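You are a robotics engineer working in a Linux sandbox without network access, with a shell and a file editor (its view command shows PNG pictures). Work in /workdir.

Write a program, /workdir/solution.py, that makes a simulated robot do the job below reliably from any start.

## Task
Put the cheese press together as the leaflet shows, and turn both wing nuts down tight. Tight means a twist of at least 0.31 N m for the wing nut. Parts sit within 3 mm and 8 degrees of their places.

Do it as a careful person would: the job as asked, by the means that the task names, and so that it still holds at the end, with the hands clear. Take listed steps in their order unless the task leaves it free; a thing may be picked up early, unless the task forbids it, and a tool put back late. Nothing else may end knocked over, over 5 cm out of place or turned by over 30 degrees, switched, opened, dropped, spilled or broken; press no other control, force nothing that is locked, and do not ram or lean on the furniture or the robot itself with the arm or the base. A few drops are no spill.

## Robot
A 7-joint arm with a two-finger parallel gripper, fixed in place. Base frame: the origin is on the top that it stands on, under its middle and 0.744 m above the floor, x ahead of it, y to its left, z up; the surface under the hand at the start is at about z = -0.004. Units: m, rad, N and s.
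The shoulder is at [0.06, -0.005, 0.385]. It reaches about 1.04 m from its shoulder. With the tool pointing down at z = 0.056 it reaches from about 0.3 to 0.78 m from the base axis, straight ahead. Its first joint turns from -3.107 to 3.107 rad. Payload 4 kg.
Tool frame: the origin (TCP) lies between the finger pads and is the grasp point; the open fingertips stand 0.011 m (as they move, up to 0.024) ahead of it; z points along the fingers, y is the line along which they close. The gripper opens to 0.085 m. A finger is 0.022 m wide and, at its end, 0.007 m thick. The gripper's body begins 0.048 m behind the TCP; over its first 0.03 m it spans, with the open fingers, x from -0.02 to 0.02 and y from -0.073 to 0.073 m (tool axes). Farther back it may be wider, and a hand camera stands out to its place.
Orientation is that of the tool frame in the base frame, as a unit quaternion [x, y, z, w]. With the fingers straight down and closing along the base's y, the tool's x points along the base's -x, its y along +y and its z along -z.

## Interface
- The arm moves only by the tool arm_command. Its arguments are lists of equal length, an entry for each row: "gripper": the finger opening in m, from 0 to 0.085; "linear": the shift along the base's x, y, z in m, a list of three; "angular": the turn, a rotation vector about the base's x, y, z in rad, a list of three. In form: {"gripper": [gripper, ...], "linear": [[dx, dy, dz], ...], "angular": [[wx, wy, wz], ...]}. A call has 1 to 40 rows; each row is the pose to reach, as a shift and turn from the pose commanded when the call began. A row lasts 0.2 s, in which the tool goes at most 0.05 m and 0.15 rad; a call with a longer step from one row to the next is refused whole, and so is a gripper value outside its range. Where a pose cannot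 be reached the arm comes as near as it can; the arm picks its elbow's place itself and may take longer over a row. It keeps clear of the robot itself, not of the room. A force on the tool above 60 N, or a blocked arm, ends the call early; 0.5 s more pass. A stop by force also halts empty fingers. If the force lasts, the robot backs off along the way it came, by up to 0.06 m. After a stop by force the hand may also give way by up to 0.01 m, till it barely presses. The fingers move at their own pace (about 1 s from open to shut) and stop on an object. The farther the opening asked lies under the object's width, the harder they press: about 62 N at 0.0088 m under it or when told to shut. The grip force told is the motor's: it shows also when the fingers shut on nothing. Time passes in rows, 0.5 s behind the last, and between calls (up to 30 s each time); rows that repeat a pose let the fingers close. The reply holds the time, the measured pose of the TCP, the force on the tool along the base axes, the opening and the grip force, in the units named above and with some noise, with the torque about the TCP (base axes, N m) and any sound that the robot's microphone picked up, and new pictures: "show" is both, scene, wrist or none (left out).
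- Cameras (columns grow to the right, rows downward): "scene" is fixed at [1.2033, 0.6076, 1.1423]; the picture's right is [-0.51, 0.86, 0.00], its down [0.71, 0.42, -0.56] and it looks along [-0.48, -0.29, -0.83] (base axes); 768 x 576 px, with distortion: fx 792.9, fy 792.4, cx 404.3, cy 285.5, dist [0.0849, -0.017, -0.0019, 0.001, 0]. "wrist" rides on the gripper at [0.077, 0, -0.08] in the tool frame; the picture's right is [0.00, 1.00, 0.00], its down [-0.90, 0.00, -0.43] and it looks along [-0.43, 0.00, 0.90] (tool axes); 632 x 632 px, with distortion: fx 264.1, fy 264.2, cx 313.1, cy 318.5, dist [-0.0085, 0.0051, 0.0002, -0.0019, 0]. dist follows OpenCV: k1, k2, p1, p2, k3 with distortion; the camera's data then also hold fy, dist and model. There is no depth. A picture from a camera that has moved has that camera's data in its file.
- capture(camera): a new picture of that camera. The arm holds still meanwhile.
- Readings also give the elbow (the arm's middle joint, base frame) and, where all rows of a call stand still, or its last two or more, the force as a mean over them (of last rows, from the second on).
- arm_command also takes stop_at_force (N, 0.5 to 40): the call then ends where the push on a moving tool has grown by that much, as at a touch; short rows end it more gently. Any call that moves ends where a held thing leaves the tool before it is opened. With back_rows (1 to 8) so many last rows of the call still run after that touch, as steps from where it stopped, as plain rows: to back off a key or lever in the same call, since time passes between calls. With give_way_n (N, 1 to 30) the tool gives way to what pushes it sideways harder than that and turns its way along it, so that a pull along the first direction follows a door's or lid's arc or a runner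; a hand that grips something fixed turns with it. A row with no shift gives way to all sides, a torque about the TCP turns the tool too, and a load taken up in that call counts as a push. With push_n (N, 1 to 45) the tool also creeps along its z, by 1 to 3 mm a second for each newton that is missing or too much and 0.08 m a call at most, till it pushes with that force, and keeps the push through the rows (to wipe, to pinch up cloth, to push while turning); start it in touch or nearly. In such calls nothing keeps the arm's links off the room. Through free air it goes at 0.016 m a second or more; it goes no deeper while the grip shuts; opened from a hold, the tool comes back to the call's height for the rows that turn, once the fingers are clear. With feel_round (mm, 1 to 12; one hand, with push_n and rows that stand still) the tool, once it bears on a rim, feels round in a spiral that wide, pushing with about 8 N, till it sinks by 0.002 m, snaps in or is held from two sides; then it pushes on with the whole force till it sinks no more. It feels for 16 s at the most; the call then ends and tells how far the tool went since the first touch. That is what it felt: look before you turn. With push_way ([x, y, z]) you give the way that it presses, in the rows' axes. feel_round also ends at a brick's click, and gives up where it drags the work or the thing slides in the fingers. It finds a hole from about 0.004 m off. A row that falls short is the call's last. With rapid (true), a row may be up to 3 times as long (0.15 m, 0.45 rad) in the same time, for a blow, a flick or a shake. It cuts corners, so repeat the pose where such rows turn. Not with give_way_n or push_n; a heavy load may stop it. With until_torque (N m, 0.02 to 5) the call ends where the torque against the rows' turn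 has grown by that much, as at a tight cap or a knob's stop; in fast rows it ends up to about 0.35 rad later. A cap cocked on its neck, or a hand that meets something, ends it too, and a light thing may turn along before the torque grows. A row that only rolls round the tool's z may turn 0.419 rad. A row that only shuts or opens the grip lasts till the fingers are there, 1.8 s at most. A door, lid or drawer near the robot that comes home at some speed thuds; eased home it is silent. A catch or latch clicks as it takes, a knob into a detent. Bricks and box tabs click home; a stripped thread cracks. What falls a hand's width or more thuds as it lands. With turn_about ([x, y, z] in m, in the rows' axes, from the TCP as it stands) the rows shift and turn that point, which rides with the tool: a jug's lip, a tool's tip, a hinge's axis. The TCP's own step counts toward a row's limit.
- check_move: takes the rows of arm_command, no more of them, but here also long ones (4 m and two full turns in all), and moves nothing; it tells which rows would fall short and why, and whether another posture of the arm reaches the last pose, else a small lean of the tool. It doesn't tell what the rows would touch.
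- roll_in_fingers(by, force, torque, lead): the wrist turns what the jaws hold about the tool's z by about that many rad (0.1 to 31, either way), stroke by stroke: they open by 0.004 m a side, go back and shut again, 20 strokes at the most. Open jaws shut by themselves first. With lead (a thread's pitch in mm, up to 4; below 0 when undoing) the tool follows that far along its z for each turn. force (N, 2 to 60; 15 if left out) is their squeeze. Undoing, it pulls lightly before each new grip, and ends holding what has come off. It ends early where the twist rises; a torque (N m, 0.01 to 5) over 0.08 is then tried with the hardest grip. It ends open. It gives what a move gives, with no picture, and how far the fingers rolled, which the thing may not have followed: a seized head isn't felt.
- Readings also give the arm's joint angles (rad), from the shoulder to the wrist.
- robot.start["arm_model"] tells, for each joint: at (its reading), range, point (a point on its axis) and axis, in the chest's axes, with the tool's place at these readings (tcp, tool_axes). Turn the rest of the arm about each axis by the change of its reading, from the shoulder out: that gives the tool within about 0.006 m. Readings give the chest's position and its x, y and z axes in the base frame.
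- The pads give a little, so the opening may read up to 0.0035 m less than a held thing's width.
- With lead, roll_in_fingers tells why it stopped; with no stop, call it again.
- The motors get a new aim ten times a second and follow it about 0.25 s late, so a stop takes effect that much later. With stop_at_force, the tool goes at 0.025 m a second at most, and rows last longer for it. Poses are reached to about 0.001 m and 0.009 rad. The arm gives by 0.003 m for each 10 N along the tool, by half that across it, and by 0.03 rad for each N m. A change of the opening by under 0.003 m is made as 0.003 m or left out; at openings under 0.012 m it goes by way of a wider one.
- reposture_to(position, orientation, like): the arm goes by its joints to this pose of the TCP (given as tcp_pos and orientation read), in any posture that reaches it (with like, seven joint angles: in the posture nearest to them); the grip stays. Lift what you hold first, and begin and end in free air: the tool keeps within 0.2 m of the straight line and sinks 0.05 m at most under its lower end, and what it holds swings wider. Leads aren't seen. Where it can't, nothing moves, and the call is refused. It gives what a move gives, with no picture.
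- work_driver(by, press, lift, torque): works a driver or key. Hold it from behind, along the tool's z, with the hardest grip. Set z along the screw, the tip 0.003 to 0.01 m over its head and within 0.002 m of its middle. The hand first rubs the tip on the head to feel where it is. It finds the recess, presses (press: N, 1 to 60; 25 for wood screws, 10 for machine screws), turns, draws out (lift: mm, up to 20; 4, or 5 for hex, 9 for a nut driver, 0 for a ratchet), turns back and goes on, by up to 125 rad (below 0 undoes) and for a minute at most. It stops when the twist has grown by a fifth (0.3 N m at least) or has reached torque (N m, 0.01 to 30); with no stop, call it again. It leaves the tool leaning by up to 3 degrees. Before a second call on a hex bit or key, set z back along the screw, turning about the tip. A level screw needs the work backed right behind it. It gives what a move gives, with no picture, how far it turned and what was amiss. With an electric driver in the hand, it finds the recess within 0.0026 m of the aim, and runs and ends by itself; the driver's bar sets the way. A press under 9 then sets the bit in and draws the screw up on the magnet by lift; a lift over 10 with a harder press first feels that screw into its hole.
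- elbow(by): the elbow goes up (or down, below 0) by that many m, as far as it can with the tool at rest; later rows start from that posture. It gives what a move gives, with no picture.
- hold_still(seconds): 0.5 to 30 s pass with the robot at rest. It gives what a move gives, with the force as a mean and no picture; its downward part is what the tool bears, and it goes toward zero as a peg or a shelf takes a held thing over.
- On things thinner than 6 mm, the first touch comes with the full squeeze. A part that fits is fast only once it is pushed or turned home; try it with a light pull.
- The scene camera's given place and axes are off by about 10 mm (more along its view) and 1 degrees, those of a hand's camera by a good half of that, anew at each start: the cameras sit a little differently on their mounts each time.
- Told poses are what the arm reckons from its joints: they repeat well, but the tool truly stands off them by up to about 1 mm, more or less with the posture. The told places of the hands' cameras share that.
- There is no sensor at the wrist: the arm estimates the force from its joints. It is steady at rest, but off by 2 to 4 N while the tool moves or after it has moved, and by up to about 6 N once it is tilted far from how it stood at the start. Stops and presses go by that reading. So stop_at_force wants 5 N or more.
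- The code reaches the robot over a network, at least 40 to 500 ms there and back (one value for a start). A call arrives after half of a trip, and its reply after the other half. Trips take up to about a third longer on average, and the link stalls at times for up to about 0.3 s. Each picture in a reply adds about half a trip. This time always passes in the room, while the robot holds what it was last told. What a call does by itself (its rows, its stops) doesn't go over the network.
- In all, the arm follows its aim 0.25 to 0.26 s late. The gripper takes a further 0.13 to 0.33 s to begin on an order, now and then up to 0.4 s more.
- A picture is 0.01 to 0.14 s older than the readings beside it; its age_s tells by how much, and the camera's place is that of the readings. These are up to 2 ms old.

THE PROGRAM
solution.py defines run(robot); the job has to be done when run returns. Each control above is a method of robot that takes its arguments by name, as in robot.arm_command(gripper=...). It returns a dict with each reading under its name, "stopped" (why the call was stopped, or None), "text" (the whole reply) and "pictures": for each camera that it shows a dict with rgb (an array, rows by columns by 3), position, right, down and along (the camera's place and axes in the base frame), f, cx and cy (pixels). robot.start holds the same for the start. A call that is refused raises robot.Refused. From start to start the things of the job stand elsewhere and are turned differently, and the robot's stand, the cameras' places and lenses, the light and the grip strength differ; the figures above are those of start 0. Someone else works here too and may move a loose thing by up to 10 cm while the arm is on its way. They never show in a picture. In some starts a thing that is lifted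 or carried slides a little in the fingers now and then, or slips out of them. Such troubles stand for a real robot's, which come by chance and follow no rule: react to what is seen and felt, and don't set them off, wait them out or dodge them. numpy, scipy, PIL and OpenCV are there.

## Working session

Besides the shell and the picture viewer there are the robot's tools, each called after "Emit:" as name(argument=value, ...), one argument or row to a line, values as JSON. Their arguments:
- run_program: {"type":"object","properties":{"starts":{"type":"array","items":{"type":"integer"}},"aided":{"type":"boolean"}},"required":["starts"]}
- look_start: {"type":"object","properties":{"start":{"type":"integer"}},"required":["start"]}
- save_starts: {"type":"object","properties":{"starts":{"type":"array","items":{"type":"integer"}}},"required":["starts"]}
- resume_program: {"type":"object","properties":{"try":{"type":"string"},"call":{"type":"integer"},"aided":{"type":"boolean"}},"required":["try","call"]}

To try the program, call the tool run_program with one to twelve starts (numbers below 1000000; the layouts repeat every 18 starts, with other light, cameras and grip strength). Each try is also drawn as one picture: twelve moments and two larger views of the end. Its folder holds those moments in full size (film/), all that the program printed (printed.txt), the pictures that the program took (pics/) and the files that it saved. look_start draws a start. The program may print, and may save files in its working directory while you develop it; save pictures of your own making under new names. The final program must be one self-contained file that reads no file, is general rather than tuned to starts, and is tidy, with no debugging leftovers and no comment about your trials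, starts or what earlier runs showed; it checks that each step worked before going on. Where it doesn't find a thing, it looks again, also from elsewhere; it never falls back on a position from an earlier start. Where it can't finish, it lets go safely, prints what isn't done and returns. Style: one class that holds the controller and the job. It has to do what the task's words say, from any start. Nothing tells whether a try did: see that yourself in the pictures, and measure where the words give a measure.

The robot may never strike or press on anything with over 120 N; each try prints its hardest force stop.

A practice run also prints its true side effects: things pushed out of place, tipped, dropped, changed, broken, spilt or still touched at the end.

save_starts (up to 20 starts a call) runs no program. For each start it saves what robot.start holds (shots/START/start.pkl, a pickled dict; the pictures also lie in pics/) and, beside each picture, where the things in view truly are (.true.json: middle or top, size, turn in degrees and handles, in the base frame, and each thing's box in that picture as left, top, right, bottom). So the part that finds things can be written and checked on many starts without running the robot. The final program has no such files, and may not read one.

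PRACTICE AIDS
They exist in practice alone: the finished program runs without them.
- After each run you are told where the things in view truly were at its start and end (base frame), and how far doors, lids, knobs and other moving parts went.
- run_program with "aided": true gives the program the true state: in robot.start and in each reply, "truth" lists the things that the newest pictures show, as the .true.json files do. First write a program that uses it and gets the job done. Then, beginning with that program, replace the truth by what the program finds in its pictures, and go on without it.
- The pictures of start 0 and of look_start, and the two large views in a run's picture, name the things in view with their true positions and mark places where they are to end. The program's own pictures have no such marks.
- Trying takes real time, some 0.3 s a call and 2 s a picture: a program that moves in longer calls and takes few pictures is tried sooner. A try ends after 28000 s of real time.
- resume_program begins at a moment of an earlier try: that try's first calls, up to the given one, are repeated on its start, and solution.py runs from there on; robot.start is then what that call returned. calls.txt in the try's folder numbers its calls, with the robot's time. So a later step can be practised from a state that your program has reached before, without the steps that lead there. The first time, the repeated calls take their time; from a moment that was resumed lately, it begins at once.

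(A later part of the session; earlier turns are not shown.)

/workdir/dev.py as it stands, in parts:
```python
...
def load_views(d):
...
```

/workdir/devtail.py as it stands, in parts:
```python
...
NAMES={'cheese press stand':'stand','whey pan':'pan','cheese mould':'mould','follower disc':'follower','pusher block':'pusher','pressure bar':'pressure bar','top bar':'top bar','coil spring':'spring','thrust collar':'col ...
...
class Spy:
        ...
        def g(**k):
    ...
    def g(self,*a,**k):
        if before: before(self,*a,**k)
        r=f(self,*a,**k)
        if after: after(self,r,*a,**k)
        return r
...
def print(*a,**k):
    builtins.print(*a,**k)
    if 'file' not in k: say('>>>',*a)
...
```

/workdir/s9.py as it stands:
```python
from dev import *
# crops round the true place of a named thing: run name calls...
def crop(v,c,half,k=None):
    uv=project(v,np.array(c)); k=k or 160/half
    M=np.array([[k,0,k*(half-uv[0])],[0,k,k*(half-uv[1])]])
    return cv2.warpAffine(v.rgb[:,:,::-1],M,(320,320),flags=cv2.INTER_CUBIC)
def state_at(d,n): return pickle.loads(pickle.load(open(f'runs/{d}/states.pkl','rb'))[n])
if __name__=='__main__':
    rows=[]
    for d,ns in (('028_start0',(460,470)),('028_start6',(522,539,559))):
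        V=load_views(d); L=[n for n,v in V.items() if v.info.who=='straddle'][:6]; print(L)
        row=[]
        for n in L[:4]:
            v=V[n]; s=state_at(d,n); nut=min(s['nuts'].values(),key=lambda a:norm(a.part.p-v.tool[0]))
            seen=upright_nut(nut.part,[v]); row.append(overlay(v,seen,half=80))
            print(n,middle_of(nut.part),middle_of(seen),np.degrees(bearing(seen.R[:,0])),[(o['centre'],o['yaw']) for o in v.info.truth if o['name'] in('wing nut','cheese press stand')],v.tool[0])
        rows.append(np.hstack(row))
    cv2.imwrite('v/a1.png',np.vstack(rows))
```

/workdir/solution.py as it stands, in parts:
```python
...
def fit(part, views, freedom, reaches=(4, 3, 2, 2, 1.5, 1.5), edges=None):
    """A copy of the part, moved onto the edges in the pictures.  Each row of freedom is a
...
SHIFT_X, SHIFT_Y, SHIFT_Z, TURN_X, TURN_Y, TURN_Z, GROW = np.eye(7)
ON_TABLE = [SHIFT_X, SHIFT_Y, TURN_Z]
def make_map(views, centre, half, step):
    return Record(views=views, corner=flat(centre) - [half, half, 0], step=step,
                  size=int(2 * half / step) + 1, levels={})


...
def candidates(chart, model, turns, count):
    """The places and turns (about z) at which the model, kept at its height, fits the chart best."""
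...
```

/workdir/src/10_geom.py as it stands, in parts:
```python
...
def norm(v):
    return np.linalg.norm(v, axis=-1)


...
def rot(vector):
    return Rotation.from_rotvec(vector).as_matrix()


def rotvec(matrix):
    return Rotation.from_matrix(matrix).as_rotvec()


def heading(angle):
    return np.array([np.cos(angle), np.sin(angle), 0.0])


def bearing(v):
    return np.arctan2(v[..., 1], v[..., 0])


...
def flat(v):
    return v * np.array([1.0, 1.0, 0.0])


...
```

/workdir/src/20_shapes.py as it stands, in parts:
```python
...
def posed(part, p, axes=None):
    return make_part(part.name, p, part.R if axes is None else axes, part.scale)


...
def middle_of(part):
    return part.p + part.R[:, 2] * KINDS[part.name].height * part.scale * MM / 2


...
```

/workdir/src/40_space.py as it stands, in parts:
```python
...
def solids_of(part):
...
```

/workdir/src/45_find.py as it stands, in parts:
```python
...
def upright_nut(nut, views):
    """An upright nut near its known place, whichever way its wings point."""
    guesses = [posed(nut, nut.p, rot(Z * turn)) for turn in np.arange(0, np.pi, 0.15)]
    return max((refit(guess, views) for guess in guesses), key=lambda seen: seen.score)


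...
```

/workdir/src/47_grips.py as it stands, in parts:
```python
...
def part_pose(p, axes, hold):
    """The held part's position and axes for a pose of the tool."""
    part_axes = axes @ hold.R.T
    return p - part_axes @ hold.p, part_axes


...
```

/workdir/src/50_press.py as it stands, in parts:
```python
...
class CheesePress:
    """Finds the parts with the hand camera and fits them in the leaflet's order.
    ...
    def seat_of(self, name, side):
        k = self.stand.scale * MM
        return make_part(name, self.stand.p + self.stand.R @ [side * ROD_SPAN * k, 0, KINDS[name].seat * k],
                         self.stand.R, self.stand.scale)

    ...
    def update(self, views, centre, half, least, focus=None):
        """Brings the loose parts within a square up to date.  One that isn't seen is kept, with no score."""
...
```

```bash
cd /workdir && grep -E "^3(4[0-9]|5[0-9]|6[0-6]) " runs/028_start8/dev_calls.txt | sed -E 's/F \[.*T \[[^]]*\]//' | cut -c1-200; grep -n -E "^\[3[0-9][0-9]\]" runs/028_start8/log.txt | cut -c1-220 | head -30;  grep -E "^(49[0-9]|50[0-6]) " runs/028_start9/dev_calls.txt | sed -E 's/F \[.*T \[[^]]*\]//' | cut -c1-200
```

```text
340 arm_command 2 {} t 635.3 [0.6898, 0.1587, 0.0195]  w 0.0444 62.6 q [ 0.33  1.25  0.22  0.98 -0.26  0.94 -1.19]  
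342 arm_command 3 {} t 636.6 [0.6893, 0.159, 0.04]  w 0.0444 61.9 q [ 0.33  1.22  0.22  0.99 -0.25  0.96 -1.2 ]  
343 arm_command 16 {} t 640.4 [0.6639, 0.1389, 0.0489]  w 0.0444 62.0 q [ 0.44  1.17  0.48  1.16 -0.56  0.94 -2.24]  
344 arm_command 21 {'stop_at_force': 7} t 644.7 [0.6643, 0.1397, 0.0196]  w 0.0444 62.1 q [ 0.44  1.22  0.47  1.15 -0.57  0.9  -2.24] stopped in row 18: the force on the tool changed by as much as was
345 arm_command 2 {} t 646.1 [0.6643, 0.1396, 0.0195]  w 0.0552 0.0 q [ 0.44  1.22  0.47  1.15 -0.57  0.9  -2.24]  
346 arm_command 3 {} t 647.3 [0.6637, 0.139, 0.0794]  w 0.0552 0.0 q [ 0.45  1.12  0.5   1.17 -0.54  0.98 -2.25]  
347 arm_command 21 {} t 652.7 [0.6674, 0.1429, 0.1246]  w 0.0851 0.1 q [ 0.28  1.01  0.11  1.14 -0.11  0.97 -0.74]  
349 arm_command 19 {} t 657.2 [0.6665, 0.1426, 0.124]  w 0.0851 0.1 q [ 0.1   1.03 -0.27  1.14  0.27  0.99  0.63]  
351 arm_command 16 {} t 664.4 [0.6279, 0.1014, 0.1918]  w 0.0552 0.0 q [-0.86  1.21 -1.01  2.01  0.27 -0.19  1.05]  
352 elbow 0 {'by': 0.1221114248470141} t 668.1 [0.6276, 0.1017, 0.1917]  w 0.0552 0.0 q [-0.35  0.87 -0.18  2.03  1.18 -0.78 -0.21]  
353 arm_command 5 {} t 669.7 [0.628, 0.1019, 0.0442]  w 0.0552 0.0 q [-0.31  1.25 -0.12  1.91  1.03 -0.92  0.08]  
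354 arm_command 2 {} t 670.7 [0.6279, 0.1019, 0.0448]  w 0.0552 0.2 q [-0.31  1.24 -0.12  1.91  1.03 -0.92  0.08]  
356 arm_command 1 {} t 671.9 [0.6389, 0.1128, 0.0347]  w 0.0552 0.1 q [-0.29  1.27 -0.13  1.86  1.02 -0.9   0.06]  
357 arm_command 1 {} t 672.6 [0.6397, 0.1137, 0.0346]  w 0.0552 0.1 q [-0.29  1.27 -0.13  1.86  1.02 -0.9   0.06]  
358 arm_command 10 {'stop_at_force': 7} t 675.2 [0.6573, 0.1324, 0.0187]  w 0.0552 0.0 q [-0.25  1.31 -0.15  1.79  0.99 -0.87  0.05]  
359 arm_command 4 {'stop_at_force': 7} t 676.6 [0.6573, 0.1323, 0.0168]  w 0.0552 0.4 q [-0.25  1.32 -0.15  1.79  0.98 -0.88  0.06]  
360 arm_command 1 {} t 677.6 [0.6566, 0.1318, 0.0181]  w 0.0552 0.2 q [-0.25  1.32 -0.15  1.79  0.98 -0.87  0.05]  
361 arm_command 2 {} t 679.4 [0.6567, 0.1322, 0.0185]  w 0.0444 62.8 q [-0.25  1.32 -0.15  1.79  0.98 -0.87  0.05]  
363 arm_command 3 {} t 680.7 [0.6572, 0.1318, 0.0385]  w 0.0444 62.9 q [-0.25  1.27 -0.16  1.82  0.99 -0.86  0.04]  
364 arm_command 9 {} t 683.1 [0.6566, 0.1315, 0.3711]  w 0.0444 62.4 q [-0.35  0.51 -0.29  1.86  1.68 -0.63 -1.  ]  
366 arm_command 1 {} t 684.4 [0.6564, 0.1316, 0.3703]  w 0.0444 62.6 q [-0.35  0.51 -0.29  1.86  1.68 -0.63 -1.  ]  
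83:[302]   seated True sc 0.54 [0.5 0.4 0. ] (err [ 0.6 -0.7  1.3] yaw 100 tilt 0)
84:[302] ===== ('collar', -1) t 566.2
85:[306] found collar [739.6 175.1   1.7] yaw 0 tilt 0 sc 0.69 (err [-0.4  0.1  0.7] yaw 99 tilt 0)
86:[306]   pick direct True lean 0 skew 0 yaw 15 p [ 0.   0.  25.5]
87:[315]   held w 22.8 (22.8) hold [ 0.5  0.1 25.8] q [ 0.24  1.36 -0.05  0.6   0.05  1.18 -0.  ]
88:[317]   aim [292.2 108.7 210.8] stand [382.  116.4] 4.89 deg sc 0.55 q [ 0.36  0.12 -0.08  2.3   0.02  0.72 -0.37]
89:[322]   aim [292.  108.7 210.8] stand [381.9 116.4] 4.87 deg sc 0.55 q [ 0.37  0.18 -0.08  2.34  0.03  0.62 -0.38]
90:[326]   lowered: off [-0.2 -0.1 -2.8]
91:[329]   seated True sc 0.58 [ 1.4 -0.2  0. ] (err [-0.6 -0.2  1.3] yaw 88 tilt 0)
92:[329] ===== ('nut', 1) t 607.4
93:[333] found nut [687.4 163.4   4.8] yaw 28 tilt 119 sc 0.51 (err [ 0.4 -0.6  0.8] yaw 29 tilt 119)
94:[333]   pick direct False lean -0 skew -0 yaw -62 p [-0.  15.4  8.6]
95:[342]   held w 44.4 (44.5) hold [-0.  15.4  9.1] q [ 0.33  1.22  0.22  0.99 -0.25  0.96 -1.2 ]
96:[342]   set down nut [667.9 142.9   4.8] yaw -45 tilt 119 sc 0.00
97:[350] found nut [667.9 143.3   4.8] yaw -44 tilt 119 sc 0.57 (err [-0.1 -0.7  0.8] yaw -44 tilt 119)
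98:[350]   pick direct True lean 58 skew -0 yaw 46 p [ 0.  19.8 18.3]
99:[363]   held w 44.4 (44.5) hold [ 0.  19.6 18.5] q [-0.25  1.27 -0.16  1.82  0.99 -0.86  0.04]
100:[363]   set down nut [598.4  71.2  11.3] yaw -23 tilt 21 sc 0.00
101:[365] REFUSED reposture_to it found no way there; nothing moved
102:[365] >>> Trouble: it found no way there; nothing moved
103:[365] RECOVER t 683.1
104:[365]   set down nut [740.   25.    4.8] yaw -90 tilt 119 sc 0.00
105:[367] REFUSED reposture_to it found no way there; nothing moved
106:[367] >>> Trouble: it found no way there; nothing moved
107:[367] RECOVER t 684.4
108:[367]   set down nut [740.   25.    4.8] yaw -90 tilt 119 sc 0.00
109:[369] REFUSED reposture_to it found no way there; nothing moved
110:[369] >>> Trouble: it found no way there; nothing moved
111:[369] RECOVER t 685.7
112:[369]   set down nut [740.   25.    4.8] yaw -90 tilt 119 sc 0.00
491 arm_command 14 {} t 1080.7 [0.6241, 0.1731, 0.1562]  w 0.0327 0.1 q [-0.49  1.04 -0.74  2.01  0.29 -0.32  0.72]  
492 elbow 0 {'by': 0.0590674006023556} t 1083.5 [0.6239, 0.1735, 0.1563]  w 0.0327 0.2 q [-0.12  0.87 -0.18  2.02  0.93 -0.6  -0.16]  
493 arm_command 4 {} t 1085.2 [0.6236, 0.1725, 0.0511]  w 0.0327 0.0 q [-0.06  1.14 -0.09  1.96  0.8  -0.78  0.02]  
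495 arm_command 1 {} t 1086.7 [0.6348, 0.1835, 0.0378]  w 0.0327 0.1 q [-0.04  1.17 -0.1   1.9   0.78 -0.76  0.02]  
496 arm_command 10 {'stop_at_force': 7} t 1089.4 [0.6505, 0.1992, 0.0185]  w 0.0327 0.1 q [-0.01  1.22 -0.11  1.82  0.76 -0.73  0.01]  
497 arm_command 4 {'stop_at_force': 7} t 1091.3 [0.6506, 0.199, 0.0175]  w 0.0327 0.0 q [-0.01  1.23 -0.11  1.82  0.76 -0.73  0.01] stopped in row 4: the force on the tool changed by as much as was as
498 arm_command 1 {} t 1092.3 [0.6494, 0.2004, 0.0181]  w 0.0327 0.1 q [-0.    1.23 -0.1   1.83  0.74 -0.74  0.03]  
499 arm_command 2 {} t 1093.4 [0.6498, 0.2003, 0.0184]  w 0.0327 0.0 q [-0.    1.23 -0.1   1.83  0.74 -0.74  0.02]  
500 arm_command 1 {} t 1094.4 [0.651, 0.2, 0.0186]  w 0.0327 0.1 q [-0.01  1.22 -0.11  1.82  0.76 -0.73  0.01]  
501 arm_command 2 {} t 1096.6 [0.651, 0.2, 0.0187]  w 0.0185 62.7 q [-0.01  1.22 -0.11  1.82  0.76 -0.73  0.01]  
503 arm_command 3 {} t 1098.4 [0.6514, 0.1997, 0.0393]  w 0.0185 63.2 q [-0.02  1.18 -0.12  1.85  0.77 -0.7  -0.01]  
504 arm_command 2 {} t 1099.5 [0.6513, 0.1997, 0.0386]  w 0.0185 62.6 q [-0.02  1.18 -0.12  1.84  0.77 -0.7  -0.01]  
505 arm_command 9 {} t 1103.0 [0.6504, 0.199, 0.3703]  w 0.0185 62.8 q [-0.11  0.46 -0.24  1.8   1.96 -0.46 -1.45]  
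```

```bash
cd /workdir && cat s7.py; cat > s12.py <<'E'
from s9 import *
def inhand(v,held,hold):
    part=posed(held,*part_pose(*v.tool,hold))
    ax=v.tool[1]
    free=[np.r_[ax[:,0],0,0,0,0],np.r_[ax[:,2],0,0,0,0]]
    if part.name in('pan','mould'): free=[SHIFT_X,SHIFT_Y,SHIFT_Z,TURN_X,TURN_Y]
    elif part.name.endswith('bar') or part.name=='follower': free.append(np.r_[0,0,0,ax[:,1],0])
    best=max((fit(posed(part,part.p-Z*d),[v],free) for d in (0,0.003,0.006,0.009)),key=lambda s:s.score)
    return part,best,(middle_of(best)-middle_of(part))@ax,rotvec(best.R@part.R.T)@ax
ims=[]
for d in sys.argv[1:]:
    V=load_views(d); g=None
    for n,v in V.items():
        i=v.info
        if i.held is None: continue
        part,best,dp,dr=inhand(v,i.held,i.hold)
        T=[o for o in i.truth if NAMES.get(o['name'])==part.name]
        tr=min(T,key=lambda o:norm(middle_of(part)-o['centre'])) if T else None
        td=(np.array(tr['centre'])-middle_of(part))@v.tool[1] if tr else np.full(3,np.nan)
        if i.who=='pick_up': g=(dp,dr,td,best.score); first=True
        elif g and first:
            first=False
            print(d,n,'%-12s'%part.name,'sc %.2f %.2f'%(g[3],best.score),'grip',np.round(g[0]*1000,1),'slide',np.round((dp-g[0])*1000,1),np.round(np.degrees(dr-g[1]),1),'true',np.round((td-g[2])*1000,1),tr and tr['tilt'])
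E
python3 s12.py 028_start7 028_start9 028_start11 024_start5 028_start0
```

```text
from dev import *
# true in-hand poses, and moves of loose things
for d in sys.argv[1:]:
    print('==',d); V=pickle.load(open(f'runs/{d}/views.pkl','rb'))
    for r in V:
        if r['held']:
            p,R=r['tool']; part=posed(r['held'],*part_pose(p,R,r['hold']))
            T=[o for o in r['truth'] if NAMES.get(o['name'])==part.name]
            if not T: continue
            o=min(T,key=lambda o:norm(middle_of(part)-o['centre']))
            e=(np.array(o['centre'])-middle_of(part))@R*1000
            if r['who']=='pick_up': e0=e; t0=o['tilt']; y0=o['yaw']-np.degrees(bearing(part.R[:,0]))
            else:
                dy=(o['yaw']-np.degrees(bearing(part.R[:,0]))-y0+180)%360-180
                if norm(e-e0)>1.6 or o['tilt']>1 or abs(dy)>2: print(r['n'],r['who'],part.name,'at grip',np.round(e0,1),'now',np.round(e,1),'tilt',t0,o['tilt'],'dyaw %.0f'%dy)
028_start7 74 pan          sc 0.58 0.38 grip [ 0.1 -0.3  1.1] slide [-0.3  1.4  6.1] [-2.3  0.1 -0. ] true [-0.6  1.6  8. ] 5
028_start7 336 pan          sc 0.75 0.58 grip [-0.6 -0.1  1.3] slide [ 0.2 -0.3 -0.6] [ 2.1 -0.9  0. ] true [-1.3 -0.1 -0.2] 1
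028_start7 367 mould        sc 0.69 0.62 grip [-0.3 -1.4 -0. ] slide [-0.3 -0.1 -0.5] [ 0.2 -0.   0. ] true [-0.1  1.  -0.2] 0
028_start7 393 follower     sc 0.64 0.58 grip [ 0.1  0.  -0.8] slide [ 0.  -0.   0.3] [ 0.  -0.2 -0. ] true [-1.2  0.4  0.5] 0
028_start7 423 pusher       sc 0.56 0.51 grip [-0.   0.  -0.2] slide [ 0.2 -0.  -0.2] [0. 0. 0.] true [-0.5  0.3 -0.1] 0
028_start7 452 pressure bar sc 0.52 0.59 grip [ 0.1 -0.  -0.2] slide [ 0.3 -0.   4.7] [0.  0.3 0. ] true [0.8 0.4 4.3] 0
028_start7 477 spring       sc 0.71 0.77 grip [-3.4 -0.   7.9] slide [-0.8 -0.   0.6] [0. 0. 0.] true [-1.  -0.1 -0.2] 1
028_start7 557 spring       sc 0.56 0.58 grip [-5.  -0.  12.7] slide [-0.2  0.  -0.5] [0. 0. 0.] true [-0.4  0.4 -0.3] 180
028_start7 585 top bar      sc 0.86 0.68 grip [ 0.  -0.  -1.5] slide [-0.5  0.   3.7] [0.  1.2 0. ] true [1.4 0.6 2.2] 0
028_start7 635 collar       sc 0.60 0.57 grip [-0.  0.  0.] slide [-0.7 -0.   1.1] [0. 0. 0.] true [-0.9 -0.2  0. ] 0
028_start7 662 collar       sc 0.69 0.59 grip [-0.1  0.  -0.1] slide [-0.4 -0.   0.6] [0. 0. 0.] true [-0.1  0.4 -0.6] 0
028_start7 711 nut          sc 0.52 0.45 grip [-1.3  0.   2.5] slide [ 1.7  0.  -2.8] [0. 0. 0.] true [-1.1 -0.  -0.4] 0
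028_start7 741 nut          sc 0.49 0.52 grip [-2.   0.   2.5] slide [1.6 0.  0.4] [0. 0. 0.] true [-0.7 -0.4  2.2] 0
028_start9 77 pan          sc 0.48 0.52 grip [-0.3 -0.3  0.1] slide [0.1 0.6 3.2] [-0.8  1.   0. ] true [-0.4  0.1  0.5] 1
028_start9 102 mould        sc 0.55 0.48 grip [-0.5  1.7 -1.1] slide [ 0.9 -0.1 -0. ] [0.2 0.1 0. ] true [ 0.1 -0.5  0.2] 0
028_start9 127 follower     sc 0.58 0.44 grip [-0.1 -0.   0.1] slide [-0.1  0.   0.5] [-0.   0.5  0. ] true [ 0.1  0.4 -0.6] 0
028_start9 153 pusher       sc 0.50 0.55 grip [-0.9 -0.   1.2] slide [ 1.2  0.  -0.1] [0. 0. 0.] true [ 0.5  0.2 -0.3] 0
028_start9 178 pressure bar sc 0.56 0.34 grip [ 0.1 -0.   0.5] slide [-0.   0.   0.1] [-0.  -0.1 -0. ] true [ 0.1  0.5 -0.2] 0
028_start9 238 spring       sc 0.72 0.53 grip [ 3.4  0.  -4.2] slide [-8.1 -0.  13.5] [0. 0. 0.] true [-0.4  0.6 -0.1] 0
028_start11 71 pan          sc 0.54 0.62 grip [ 0.4 -0.1  0.7] slide [ 0.3 -0.   1.1] [ 0.4 -0.3 -0. ] true [ 0.1 -0.3  1. ] 1
028_start11 95 mould        sc 0.73 0.76 grip [ 0.4 -0.6 -0.4] slide [-0.1 -0.1 -0.1] [0.1 0.1 0. ] true [-0.9 -0.1  0.1] 0
028_start11 122 follower     sc 0.59 0.50 grip [-0.1 -0.   0.5] slide [-0.7  0.   1.1] [-0.  -0.2 -0. ] true [ 0.  -0.3  0.3] 0
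028_start11 147 pusher       sc 0.59 0.73 grip [-0.7  0.   1.4] slide [ 0.5 -0.  -1. ] [0. 0. 0.] true [-0.9 -0.3 -0.2] 0
028_start11 189 pressure bar sc 0.59 0.55 grip [-0.1  0.   0.6] slide [-0.2 -0.   0.3] [0.  1.3 0. ] true [ 0.4  0.5 -0.3] 0
028_start11 222 spring       sc 0.70 0.82 grip [-1.2 -0.   2.1] slide [ 2.9  0.  -3.8] [0. 0. 0.] true [-0.7 -0.1 -0.1] 0
028_start11 266 spring       sc 0.71 0.65 grip [ 0.4 -0.  -0.4] slide [ 3.3  0.  -3.9] [0. 0. 0.] true [-1.1  0.5  0.3] 0
028_start11 291 top bar      sc 0.80 0.70 grip [ 0.5  0.  -0.4] slide [0.1 0.  0.1] [ 0.   0.5 -0. ] true [ 0.1 -0.2  0.5] 0
028_start11 315 collar       sc 0.60 0.56 grip [-0.1 -0.   0.5] slide [-0.4 -0.   1.1] [0. 0. 0.] true [ 0.6 -0.6 -0.3] 0
028_start11 340 collar       sc 0.61 0.67 grip [-0.1  0.   1.4] slide [-0.1 -0.   0.2] [0. 0. 0.] true [ 0.1 -0.2  0.3] 0
024_start5 74 pan          sc 0.57 0.64 grip [-0.7 -0.2  1.3] slide [0.5 0.5 1.8] [-0.3  1.2  0. ] true [ 0.4 -0.3  0.4] 1
024_start5 133 mould        sc 0.75 0.74 grip [ 0.3 -1.2  0.2] slide [-0.1  0.3  0.1] [ 0.2  0.1 -0. ] true [0.6 0.5 0.3] 0
024_start5 182 follower     sc 0.55 0.58 grip [0.2 0.  0.5] slide [ 0.8 -0.  -0.2] [0.  1.2 0. ] true [-0.   0.4  0.1] 0
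024_start5 205 pusher       sc 0.59 0.64 grip [ 0.9  0.  -0.1] slide [ 0.6 -0.  -0.1] [0. 0. 0.] true [0.1 0.9 0.4] 0
024_start5 250 pressure bar sc 0.59 0.53 grip [-0.3  0.   1.1] slide [0.  0.  0.2] [-0.   0.5  0. ] true [ 0.1  0.2 -0.4] 0
024_start5 276 spring       sc 0.69 0.67 grip [-5.5 -0.  10.7] slide [ 0.3  0.  -0.4] [0. 0. 0.] true [ 0.2 -0.2 -0.9] 0
024_start5 299 spring       sc 0.79 0.59 grip [-1.2  0.   1.9] slide [-3.8 -0.   8.4] [0. 0. 0.] true [ 0.3 -0.  -1. ] 0
024_start5 326 top bar      sc 0.75 0.74 grip [ 0.3  0.  -1. ] slide [ 0.2 -0.   0. ] [ 0.  -0.1 -0. ] true [-0.2 -0.9  0. ] 0
024_start5 349 collar       sc 0.56 0.52 grip [-0.5 -0.   0.8] slide [-0.4  0.   1.5] [0. 0. 0.] true [-0.7 -0.5 -0.1] 0
024_start5 372 collar       sc 0.55 0.58 grip [-2.6  0.   4.2] slide [ 1.8 -0.  -2.8] [0. 0. 0.] true [-0.1 -0.2 -0.4] 0
024_start5 444 nut          sc 0.54 0.49 grip [-0.3  0.   0.6] slide [-0.6  0.   3.4] [0. 0. 0.] true [0.7 0.3 3.1] 0
028_start0 73 pan          sc 0.58 0.63 grip [ 0.2 -0.4  2.2] slide [-0.1 -0.1  0.7] [ 0.8 -0.3  0. ] true [ 0.2 -0.5  1.4] 0
028_start0 99 mould        sc 0.65 0.73 grip [-0.2 -1.4  0.9] slide [-0.1  0.  -0.1] [ 0.2  0.1 -0. ] true [-0.3 -0.2  0.4] 0
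028_start0 127 follower     sc 0.57 0.56 grip [-0.3  0.   1.1] slide [ 0.2 -0.  -0.1] [ 0.  -0.7 -0. ] true [-0.1 -0.4 -0.1] 0
028_start0 151 pusher       sc 0.64 0.63 grip [-1.  -0.   1.7] slide [ 0.2  0.  -0.5] [0. 0. 0.] true [-0.3  0.2 -0.3] 0
028_start0 199 pressure bar sc 0.54 0.51 grip [ 0.2 -0.   0.6] slide [-0.1 -0.   0.1] [-0.  -1.5 -0. ] true [-0.3  0.1 -0.1] 0
028_start0 224 spring       sc 0.62 0.48 grip [-1.7  0.   3.7] slide [-3.9  0.   8. ] [0. 0. 0.] true [-0.4 -0.5  0.1] 0
028_start0 249 spring       sc 0.70 0.72 grip [ 1.3  0.  -0.8] slide [-6.2 -0.  11.5] [0. 0. 0.] true [ 0.1 -0.6 -0.1] 0
028_start0 301 top bar      sc 0.64 0.55 grip [ 0.1 -0.   3.2] slide [ 0.3  0.  -0.5] [ 0.   0.3 -0. ] true [ 0.1 -0.6 -0.4] 0
028_start0 324 collar       sc 0.58 0.55 grip [-0.3  0.   0.6] slide [-1.1  0.   1.6] [0. 0. 0.] true [-0.2  0.9 -0.4] 0
028_start0 350 collar       sc 0.54 0.56 grip [-2.4  0.   3.5] slide [ 0.7 -0.  -1.9] [0. 0. 0.] true [ 1.1  0.8 -0.9] 0
028_start0 391 nut          sc 0.48 0.46 grip [0.6 0.  0.2] slide [-1.4 -0.   1.2] [0. 0. 0.] true [-0.2 -0.6  0.1] 0
028_start0 417 nut          sc 0.51 0.46 grip [-0.6 -0.   2.2] slide [-0.5  0.  -1.1] [0. 0. 0.] true [-0.1 -0.1 -0.7] 0
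```

```bash
cd /workdir && cat > s12.py <<'E'
from s9 import *
def inhand(v,held,hold):
    part=posed(held,*part_pose(*v.tool,hold))
    best=max((fit(posed(part,part.p-Z*d),[v],[SHIFT_Z]) for d in np.arange(0,0.01,0.0015)),key=lambda s:s.score-8*abs(s.p[2]-part.p[2]))
    return part,best,(part.p-best.p)[2]
ims=[]
for d in sys.argv[1:]:
    V=load_views(d); g=None; out=[]
    for n,v in V.items():
        i=v.info
        if i.held is None: continue
        part,best,dp=inhand(v,i.held,i.hold)
        T=[o for o in i.truth if NAMES.get(o['name'])==part.name]
        tr=min(T,key=lambda o:norm(middle_of(part)-o['centre'])) if T else None
        td=-(np.array(tr['centre'])-middle_of(part))[2] if tr else np.nan
        if i.who=='pick_up': g=(dp,td,best.score); first=True
        elif g and first:
            first=False
            out.append('%s %.1f>%.1f (%.1f>%.1f)'%(part.name[:4],g[0]*1000,dp*1000,g[1]*1000,td*1000))
    print(d,'; '.join(out))
E
python3 s12.py 028_start7 028_start9 028_start11 024_start5 028_start0 028_start2 028_start6 028_start12
```

```text
028_start7 pan 1.1>8.0 (1.0>9.1); pan 1.0>2.1 (1.0>0.8); moul 1.2>0.9 (0.8>0.5); foll -0.6>-0.1 (0.3>0.8); push -0.2>0.0 (0.2>0.0); pres 0.8>5.6 (1.0>5.3); spri 0.9>-0.2 (0.9>0.7); spri 0.7>0.3 (0.9>0.5); top  -0.1>3.0 (0.8>3.0); coll -0.1>-0.0 (0.4>0.4); coll -0.2>-0.3 (0.4>-0.2); nut 0.7>0.5 (0.8>0.4); nut -0.2>2.3 (0.8>3.0)
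028_start9 pan 0.9>1.9 (0.4>0.8); moul 1.2>1.3 (0.2>0.4); foll -0.1>0.3 (0.7>0.1); push 0.5>1.2 (0.7>0.4); pres 0.8>1.3 (0.3>0.1); spri 1.1>1.4 (0.3>0.2)
028_start11 pan 0.6>1.9 (0.3>1.3); moul 0.7>0.5 (0.0>0.1); foll 0.3>0.6 (-0.1>0.2); push 0.6>0.1 (0.1>-0.1); pres 0.5>0.6 (0.3>0.0); spri 0.8>0.5 (-0.2>-0.2); spri 0.0>2.9 (-0.2>0.3); top  0.5>-0.4 (-0.6>-0.2); coll 0.3>0.8 (-0.1>-0.4); coll 1.5>1.7 (-0.1>0.2)
024_start5 pan 1.0>2.2 (1.1>1.5); moul 1.6>1.3 (1.0>1.4); foll 0.5>0.4 (1.2>1.3); push 0.8>1.3 (-0.1>0.3); pres 1.2>3.4 (1.1>0.7); spri 1.4>1.3 (1.3>0.4); spri 0.6>1.0 (1.3>0.3); top  0.4>0.1 (0.2>0.3); coll 0.0>0.9 (0.8>0.7); coll 0.5>0.3 (0.8>0.4); nut 0.2>2.9 (0.7>3.8)
028_start0 pan 2.2>3.6 (0.8>2.2); moul 2.0>0.4 (1.2>1.6); foll 0.9>1.5 (1.2>1.1); push 1.2>0.8 (1.2>1.0); pres 0.9>0.7 (0.8>0.7); spri 1.7>2.6 (1.2>1.3); spri 0.7>1.6 (1.2>1.1); top  0.6>-0.6 (0.9>0.5); coll 0.3>0.6 (1.5>1.1); coll 0.0>-0.2 (1.5>0.6); nut 1.3>0.5 (1.5>1.6); nut 1.0>-0.2 (1.5>0.8)
028_start2 pan 0.9>-0.8 (-1.2>-1.4); moul -0.9>0.6 (-1.3>-2.5); foll -0.7>-0.0 (-1.1>-1.4); push -0.5>0.0 (-1.5>-2.5); pres 0.5>1.8 (-1.2>-1.0); spri -0.8>-0.8 (-1.0>-1.0); spri -1.0>-1.2 (-1.0>-1.8); top  0.3>0.2 (-1.1>-1.9); coll 0.2>0.2 (-1.5>-1.0); coll -0.2>-0.3 (-1.5>-2.2); nut -1.4>-1.7 (-1.6>-1.8); nut -0.0>0.5 (-1.6>-1.3)
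028_start6 pan 1.8>2.3 (1.5>1.4); moul 1.7>1.7 (1.3>1.2); foll 0.4>0.8 (1.1>1.1); push 0.7>1.0 (1.4>1.1); pres 1.6>0.8 (0.4>0.5); spri 2.5>4.7 (1.0>1.0); spri 0.7>2.3 (0.0>0.3); top  0.4>0.6 (1.5>1.3); coll 0.3>0.4 (1.0>1.1); coll 0.8>0.7 (1.0>1.0); nut 1.1>0.8 (1.2>1.3); nut 1.0>0.8 (1.2>1.5)
028_start12 pan 0.9>0.6 (-0.6>-1.0); moul 0.6>0.6 (-0.8>-0.5); foll -0.3>-0.4 (-0.3>-0.4); push 0.2>0.0 (-0.4>-0.7); pres 0.5>0.5 (-0.6>-0.8); spri -0.6>-0.2 (-0.7>0.4); spri 1.1>1.9 (-0.7>-0.2); top  0.1>0.1 (-0.8>-0.8); coll 0.6>0.7 (-0.3>-0.2); coll 0.2>0.5 (-0.3>-0.8); nut 0.1>-0.3 (-0.8>-0.7); nut 0.8>0.3 (-0.8>-0.4)
```

```bash
cd /workdir && for s in 0 6 2 12; do echo == $s; grep -A40 -m1 "straddle" runs/028_start$s/log.txt | cut -c1-170 | head -24; done
```

```text
== 0
[432]   straddle nut [354.  228.1 205.5] yaw 37 tilt 0 sc 0.60 (err [ 1.  -0.9  1.5] yaw -142 tilt 0)
[462]   straddle nut [533.1 230.1 205.5] yaw 16 tilt 0 sc 0.34 (err [ 1.1 -0.9  2.5] yaw 26 tilt 0)
[469]   stroke True depth 3.07 w 0.0364 q [ 0.52  0.7   0.13  1.49 -0.11  0.96 -0.03]
[471] >>> Trouble: the nut is not seen on its rod
[471] RECOVER t 901.3
[489] SURVEY []
[493]   straddle nut [353. 230. 201.] yaw 40 tilt 0 sc 0.54 (err [0. 1. 2.] yaw -141 tilt 0)
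[498]   straddle nut [533.5 231.2 204.4] yaw 167 tilt 0 sc 0.53 (err [1.5 0.2 2.4] yaw 168 tilt 0)
[525]   stroke True depth 7.85 w 0.0368 q [ 0.43  0.7  -0.03  1.5   0.02  0.94 -0.3 ]
[529]   straddle nut [534.2 231.7 199.6] yaw 161 tilt 0 sc 0.52 (err [2.2 0.7 1.6] yaw 160 tilt 0)
[531]   stroke True depth 7.87 w 0.0172 q [ 0.13  0.78 -0.57  1.47  0.46  1.04  1.45]
[537]   twist 0.69
[542]   straddle nut [352.8 230.9 201. ] yaw 39 tilt 0 sc 0.55 (err [-0.2  1.9  2. ] yaw -141 tilt 0)
[549]   stroke True depth 7.42 w 0.0372 q [ 0.38  0.47 -0.38  2.02  0.25  0.7   0.48]
[553]   straddle nut [353.3 231.9 200. ] yaw 40 tilt 0 sc 0.48 (err [0.3 0.9 1. ] yaw 38 tilt 0)
[555]   stroke True depth 7.44 w 0.0172 q [ 0.64  0.42 -0.04  2.02  0.03  0.7  -0.55]
[563]   twist 0.70
[569]   straddle nut [532.5 231.7 199.6] yaw 159 tilt 0 sc 0.45 (err [0.5 0.7 1.6] yaw 159 tilt 0)
[571]   stroke True depth 7.89 w 0.0172 q [ 0.16  0.76 -0.51  1.48  0.41  1.01  1.47]
[579]   twist 0.87
[580] end t 1115.4 real 1261
== 6
[443]   straddle nut [313.3 212.9 204. ] yaw 39 tilt 0 sc 0.53 (err [ 0.3 -0.1 -0. ] yaw -140 tilt 0)
[473]   straddle nut [495.  221.4 204. ] yaw 27 tilt 0 sc 0.56 (err [-0.   0.4  1. ] yaw -153 tilt 0)
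[520]   stroke True depth 10.51 w 0.0444 q [ 0.47  0.63 -0.    1.65  0.01  0.86  0.32]
[525]   straddle nut [494.6 220.9 195.4] yaw 136 tilt 0 sc 0.32 (err [0.6 1.9 0.4] yaw -37 tilt 0)
[527]   stroke True depth 10.52 w 0.018 q [ 0.28  0.65 -0.3   1.64  0.24  0.89  1.19]
[535]   twist 0.85
[539] >>> Trouble: the nut is not seen on its rod
[539] RECOVER t 1240.1
[557] SURVEY []
[559] >>> Trouble: the nut is not seen on its rod
[559] RECOVER t 1284.9
[577] SURVEY []
[579] >>> Trouble: the nut is not seen on its rod
[579] RECOVER t 1328.3
[596] SURVEY []
[598] >>> Trouble: the nut is not seen on its rod
[598] RECOVER t 1370.1
[615] SURVEY []
[617] >>> Trouble: the nut is not seen on its rod
[617] RECOVER t 1411.8
[635] SURVEY []
[637] >>> Trouble: the nut is not seen on its rod
[637] RECOVER t 1454.9
[657] SURVEY []
== 2
[425]   straddle nut [303.1  41.6 199.8] yaw 10 tilt 0 sc 0.62 (err [ 1.1  0.6 -1.2] yaw 10 tilt 0)
[455]   straddle nut [415.8 177.1 199.8] yaw 36 tilt 0 sc 0.62 (err [ 1.8  1.1 -2.2] yaw -142 tilt 0)
[494]   stroke True depth 9.34 w 0.0428 q [ 0.86  0.52  0.56  1.98 -0.4   0.75 -0.44]
[499]   straddle nut [414.8 177.3 192.4] yaw 78 tilt 0 sc 0.56 (err [-0.2  0.3 -2.6] yaw -102 tilt 0)
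[501]   stroke True depth 9.35 w 0.018 q [ 0.61  0.48  0.22  1.96 -0.16  0.72  0.54]
[521]   twist 0.89
[526]   straddle nut [303.   42.4 195.3] yaw 10 tilt 0 sc 0.54 (err [ 1.   0.4 -1.7] yaw 9 tilt 0)
[533]   stroke True depth 7.56 w 0.0428 q [ 0.55  0.24  0.45  2.42 -0.21  0.52  0.45]
[537]   straddle nut [302.7  42.2 194.2] yaw 122 tilt 0 sc 0.50 (err [ 0.7  0.2 -1.8] yaw 122 tilt 0)
[539]   stroke True depth 7.60 w 0.0177 q [ 0.3   0.22  0.15  2.41 -0.06  0.52  1.4 ]
[547]   twist 0.70
[552]   straddle nut [415.1 176.9 192.4] yaw 73 tilt 0 sc 0.52 (err [ 0.1 -0.1 -2.6] yaw -106 tilt 0)
[554]   stroke True depth 9.36 w 0.018 q [ 0.61  0.48  0.21  1.96 -0.15  0.72  0.49]
[564]   twist 0.57
[566] end t 1142.2 real 1331
== 12
[457]   straddle nut [480.   81.1 217.6] yaw 12 tilt 0 sc 0.47 (err [ 0.   0.1 -0.4] yaw -169 tilt 0)
[491]   straddle nut [291.2  90.7 217.6] yaw 22 tilt 0 sc 0.46 (err [0.2 0.7 0.6] yaw -158 tilt 0)
[526]   stroke True depth 8.38 w 0.0455 q [-0.14  0.24 -0.59  2.37  0.24  0.58 -0.43]
[530]   straddle nut [292.   90.3 211.2] yaw 116 tilt 0 sc 0.42 (err [1.  0.3 0.2] yaw 114 tilt 0)
[532]   stroke True depth 8.44 w 0.0184 q [-0.38  0.3  -0.9   2.35  0.39  0.64  0.52]
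[541]   twist 0.58
[547]   straddle nut [480.3  81.1 212.3] yaw 9 tilt 0 sc 0.51 (err [ 0.3  0.1 -0.7] yaw 10 tilt 0)
[554]   stroke True depth 8.07 w 0.0455 q [-0.32  0.64 -0.76  1.82  0.55  0.91  0.77]
[559]   straddle nut [480.1  80.8 211.5] yaw 7 tilt 0 sc 0.45 (err [ 0.1 -0.2 -0.5] yaw -173 tilt 0)
[561]   stroke True depth 8.12 w 0.0187 q [ 0.04  0.51 -0.22  1.83  0.15  0.82 -0.86]
[570]   twist 0.65
[575]   straddle nut [292.   90.7 211.1] yaw 106 tilt 0 sc 0.49 (err [1.  0.7 0.1] yaw 107 tilt 0)
[577]   stroke True depth 8.46 w 0.0184 q [-0.22  0.24 -0.68  2.36  0.27  0.61  0.64]
[585]   twist 0.74
[586] end t 1155.5 real 1301
```

```bash
cd /workdir && cat > s13.py <<'E'
from s9 import *
def v0(nut,views): return upright_nut(nut,views)
def v1(nut,views,z=False):
    free=ON_TABLE
    guesses=[posed(nut,nut.p,rot(Z*t)) for t in np.arange(0,np.pi,0.15)]
    best=max((fit(g,views,free,(10,8,6,4,3,2,1.5)) for g in guesses),key=lambda s:s.score)
    guesses=[posed(best,best.p+heading(a)*0.002,rot(Z*t)@best.R) for a in np.arange(0,6,np.pi/3) for t in (-0.12,0.12)]+[best]
    return max((fit(g,views,free+[SHIFT_Z]*z) for g in guesses),key=lambda s:s.score)
def v2(nut,views,z=False):
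    chart=make_map(views,nut.p,0.04,0.0005)
    c=[g for g in candidates(chart,posed(nut,nut.p,np.eye(3)),np.arange(0,np.pi,0.05),12) if norm(flat(g.p-nut.p))<0.015]
    return max((fit(g,views,ON_TABLE+[SHIFT_Z]*z) for g in c+[nut]),key=lambda s:s.score)
F={'v0':v0,'v1':v1,'v1z':lambda n,v:v1(n,v,True),'v2':v2}
res={k:[] for k in F}
rng=np.random.default_rng(0)
for d in sys.argv[1:]:
    V=load_views(d); S=pickle.load(open(f'runs/{d}/states.pkl','rb'))
    for n in [n for n,v in V.items() if v.info.who=='straddle'][:8]:
        v=V[n]; s=pickle.loads(S[n]); nut=min(s['nuts'].values(),key=lambda a:norm(a.part.p-v.tool[0])).part
        job=CheesePress.__new__(CheesePress); vars(job).update(s)
        v.screens=[b for st in job.fitted if st[0]!='nut' for b in solids_of(job.seat_of(*st))]
        tr=min([o for o in v.info.truth if o['name']=='wing nut'],key=lambda o:norm(middle_of(nut)-o['centre']))
        out='%s %d guess %s'%(d[-7:],n,np.round((middle_of(nut)-tr['centre'])*1000))
        for k,f in F.items():
            t=time.time(); r=f(nut,[v]); e=(middle_of(r)-tr['centre'])*1000; dy=(np.degrees(bearing(r.R[:,0]))-tr['yaw']+90)%180-90
            res[k].append([r.score,norm(e[:2]),abs(dy),time.time()-t]); out+=' | %.2f %4.1f %4.1f %3.0f'%(r.score,norm(e[:2]),e[2],dy)
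        if max(res[k][-1][2] for k in F)>3 or max(res[k][-1][1] for k in F)>2.5: print(out)
for k in F: print(k,len(res[k]),np.mean(res[k],0),np.max(res[k],0),np.min(res[k],0)[0])
E
python3 s13.py 028_start0 028_start6 028_start2 028_start7 028_start12 024_start1 024_start3 024_start4
```

```text
_start0 460 guess [ 1. -1.  3.] | 0.34  1.4  2.5 -10 | 0.59  1.9  2.5  -1 | 0.62  0.3 -0.6  -0 | 0.42  2.2  2.5 -34
_start0 471 guess [ 1. -1.  2.] | 0.28  1.3  2.4   6 | 0.56  2.6  2.4   1 | 0.57  1.8  1.5   1 | 0.43  2.6  2.4  11
_start0 551 guess [-0. -0.  1.] | 0.48  1.0  1.0   2 | 0.49  1.6  1.0   2 | 0.50  0.8 -0.1   1 | 0.39  1.6  1.0 -37
_start6 522 guess [1. 2. 0.] | 0.32  2.0  0.4  -7 | 0.49  0.9  0.4  -0 | 0.49  1.1  0.2  -0 | 0.47  0.6  0.4   1
_start6 539 guess [ 2. -7. -1.] | 0.23  7.5 -0.5 -52 | 0.25  5.7 -0.5 -22 | 0.26  4.9 -3.1 -12 | 0.39  0.8 -0.5 -43
_start6 559 guess [ 2. -7. -1.] | 0.20  7.7 -0.5 -52 | 0.24  4.1 -0.5 -13 | 0.25  5.4 -2.9 -13 | 0.38  0.6 -0.5 -43
_start6 579 guess [ 2. -7. -1.] | 0.22  9.1 -0.5  55 | 0.24  5.8 -0.5 -19 | 0.25  6.0 -4.9 -25 | 0.53  0.5 -0.5  -1
_start6 598 guess [ 2. -7. -1.] | 0.21  9.0 -0.5  56 | 0.24  5.8 -0.5 -19 | 0.26  5.3 -3.9 -11 | 0.52  0.4 -0.5  -1
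_start6 617 guess [ 2. -7. -1.] | 0.21  8.9 -0.5  55 | 0.24  5.9 -0.5 -20 | 0.24  6.0 -0.8 -20 | 0.51  0.4 -0.5  -1
_start2 496 guess [ 1.  0. -3.] | 0.56  0.3 -2.6   0 | 0.56  0.4 -2.6   1 | 0.56  0.4 -2.5   1 | 0.49  0.6 -2.6  -4
_start2 535 guess [ 1.  0. -2.] | 0.50  0.7 -1.8   0 | 0.50  0.7 -1.8   0 | 0.53  0.2 -2.9   0 | 0.47  1.2 -1.8   3
start12 528 guess [0. 1. 0.] | 0.42  1.1  0.2   2 | 0.45  1.5  0.2   3 | 0.45  0.1 -1.5   1 | 0.39  1.8  0.2  -3
_start1 581 guess [-1.  0.  2.] | 0.48  0.7  2.0  -0 | 0.49  0.7  2.0   2 | 0.48  1.0  0.4   1 | 0.42  1.0  2.0  -5
_start3 490 guess [-0.  0.  1.] | 0.52  0.5  0.5   0 | 0.51  0.5  0.5   0 | 0.54  1.2 -1.2  -0 | 0.38  1.2  0.5   5
_start3 517 guess [0. 1. 1.] | 0.52  0.7  0.8   0 | 0.52  0.7  0.8   1 | 0.53  0.4  0.2   0 | 0.43  1.6  0.8   6
_start4 429 guess [-0.  0.  4.] | 0.47  1.8  4.5   1 | 0.54  2.5  4.5  -2 | 0.59  0.1 -0.1  -1 | 0.50  3.1  4.5   5
_start4 467 guess [-0.  0.  3.] | 0.31  0.9  3.1   3 | 0.47  4.0  3.1   2 | 0.51  1.0 -0.4   1 | 0.47  4.0  3.1   2
_start4 486 guess [ 0. -0.  3.] | 0.31  1.1  2.9   0 | 0.49  4.2  2.9   3 | 0.51  1.8  1.0  -0 | 0.40 12.2  2.9  25
_start4 505 guess [1. 1. 3.] | 0.49  2.7  2.7   1 | 0.52  3.2  2.7   2 | 0.56  1.8  1.0   1 | 0.40 12.7  2.7  24
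_start4 528 guess [-1.  0.  1.] | 0.44  0.1  0.8   1 | 0.50  1.1  0.8   4 | 0.50  0.5  0.0   4 | 0.44  0.1  0.8   1
_start4 540 guess [ 1. -1.  1.] | 0.52  0.2  0.6   0 | 0.52  0.2  0.6   0 | 0.53  0.2  0.1   0 | 0.42  0.8  0.6  -9
v0 56 [0.4845 1.6428 5.8286 1.2295] [ 0.6236  9.0777 55.5045  1.3253] 0.20459839006061478
v1 56 [0.5125 1.5804 2.3708 2.154 ] [ 0.6329  5.8866 21.6736  2.4124] 0.23681500861222884
v1z 56 [0.5257 1.4228 1.9247 2.1579] [ 0.6332  6.028  25.1049  2.3567] 0.24221633220493052
v2 56 [0.5065 1.4985 5.0701 0.2254] [ 0.6369 12.7054 42.8344  0.4369] 0.3758832588046308
```

```bash
cd /workdir && head -2 runs/024_start4/log.txt | cut -c1-200; grep -A40 -m1 "('nut', 1)" runs/024_start4/log.txt | cut -c1-170 | head -40; grep -E "^(3[6-9][0-9]) " runs/024_start4/dev_calls.txt | sed -E 's/T \[[^]]*\]//; s/q \[.*//' | cut -c1-200 | tail -22
```

```text
371 arm_command 18 {} t 808.0 [0.6206, 0.2836, 0.1283] F [-2.2, -2.4, 1.4]  w 0.0853 0.1 
373 arm_command 19 {} t 813.1 [0.6205, 0.2837, 0.1284] F [-1.52, -2.3, 2.19]  w 0.0853 0.1 
375 arm_command 25 {} t 820.4 [0.6237, 0.2848, 0.0736] F [-2.0, -2.0, 1.1]  w 0.0551 0.1 
377 arm_command 1 {} t 822.1 [0.6236, 0.285, 0.0542] F [-1.9, -1.6, 1.7]  w 0.0551 0.0 
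378 arm_command 11 {'stop_at_force': 7} t 825.1 [0.6232, 0.2848, 0.0238] F [-0.7, -3.2, 1.5]  w 0.0551 0.1 
379 arm_command 1 {} t 826.1 [0.6233, 0.2849, 0.024] F [-0.82, -3.22, 1.41]  w 0.0551 0.0 
380 arm_command 2 {} t 827.9 [0.6233, 0.2849, 0.0241] F [-0.87, -3.26, 1.65]  w 0.0447 38.0 
382 arm_command 3 {} t 829.8 [0.6232, 0.285, 0.0436] F [-1.2, -2.7, 0.3]  w 0.0447 37.6 
383 arm_command 30 {} t 836.6 [0.389, 0.2258, 0.2785] F [-0.5, 0.6, 2.4]  w 0.0447 37.9 
384 arm_command 18 {} t 841.1 [0.2427, 0.1517, 0.2584] F [-2.6, -1.7, 1.2]  w 0.0447 38.4 
386 arm_command 1 {} t 842.9 [0.2425, 0.1508, 0.2586] F [-2.7, -2.6, 1.1]  w 0.0447 37.8 
387 arm_command 5 {'stop_at_force': 10} t 844.7 [0.2413, 0.1516, 0.2366] F [-1.0, -1.4, 1.1]  w 0.0447 38.2 
389 arm_command 1 {} t 846.6 [0.2416, 0.1516, 0.2368] F [-1.1, -1.3, 1.1]  w 0.0447 38.2 
390 arm_command 1 {} t 847.6 [0.2423, 0.1514, 0.2369] F [-1.1, -1.7, 2.0]  w 0.0447 37.7 
391 arm_command 18 {'stop_at_force': 7} t 850.5 [0.2417, 0.1501, 0.2276] F [-1.5, -2.7, 3.0]  w 0.0447 38.1 
392 arm_command 19 {} t 855.3 [0.2417, 0.1504, 0.2266] F [-0.4, -4.3, 3.3]  w 0.0447 38.1 
393 arm_command 1 {} t 856.4 [0.2417, 0.1505, 0.2266] F [-0.2, -3.8, -6.0]  w 0.0447 37.7 
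394 arm_command 1 {} t 857.4 [0.2416, 0.1506, 0.2266] F [-2.8, -2.9, -2.8]  w 0.0447 38.2 
395 arm_command 2 {} t 859.4 [0.2416, 0.1505, 0.2266] F [-0.04, -1.67, 0.21]  w 0.0556 0.1 
396 arm_command 2 {} t 860.6 [0.2418, 0.1502, 0.2619] F [-1.5, -3.4, -0.7]  w 0.0556 0.0 
398 arm_command 30 {} t 868.5 [0.2421, 0.151, 0.2661] F [-0.6, -1.9, 2.4]  w 0.0556 0.0 
399 arm_command 3 {} t 869.9 [0.242, 0.1511, 0.266] F [-0.75, -2.74, 1.25]  w 0.0556 0.0 head: cannot open 'runs/024_start4/log.txt' for reading: No such file or directory
grep: runs/024_start4/log.txt: No such file or directory
```

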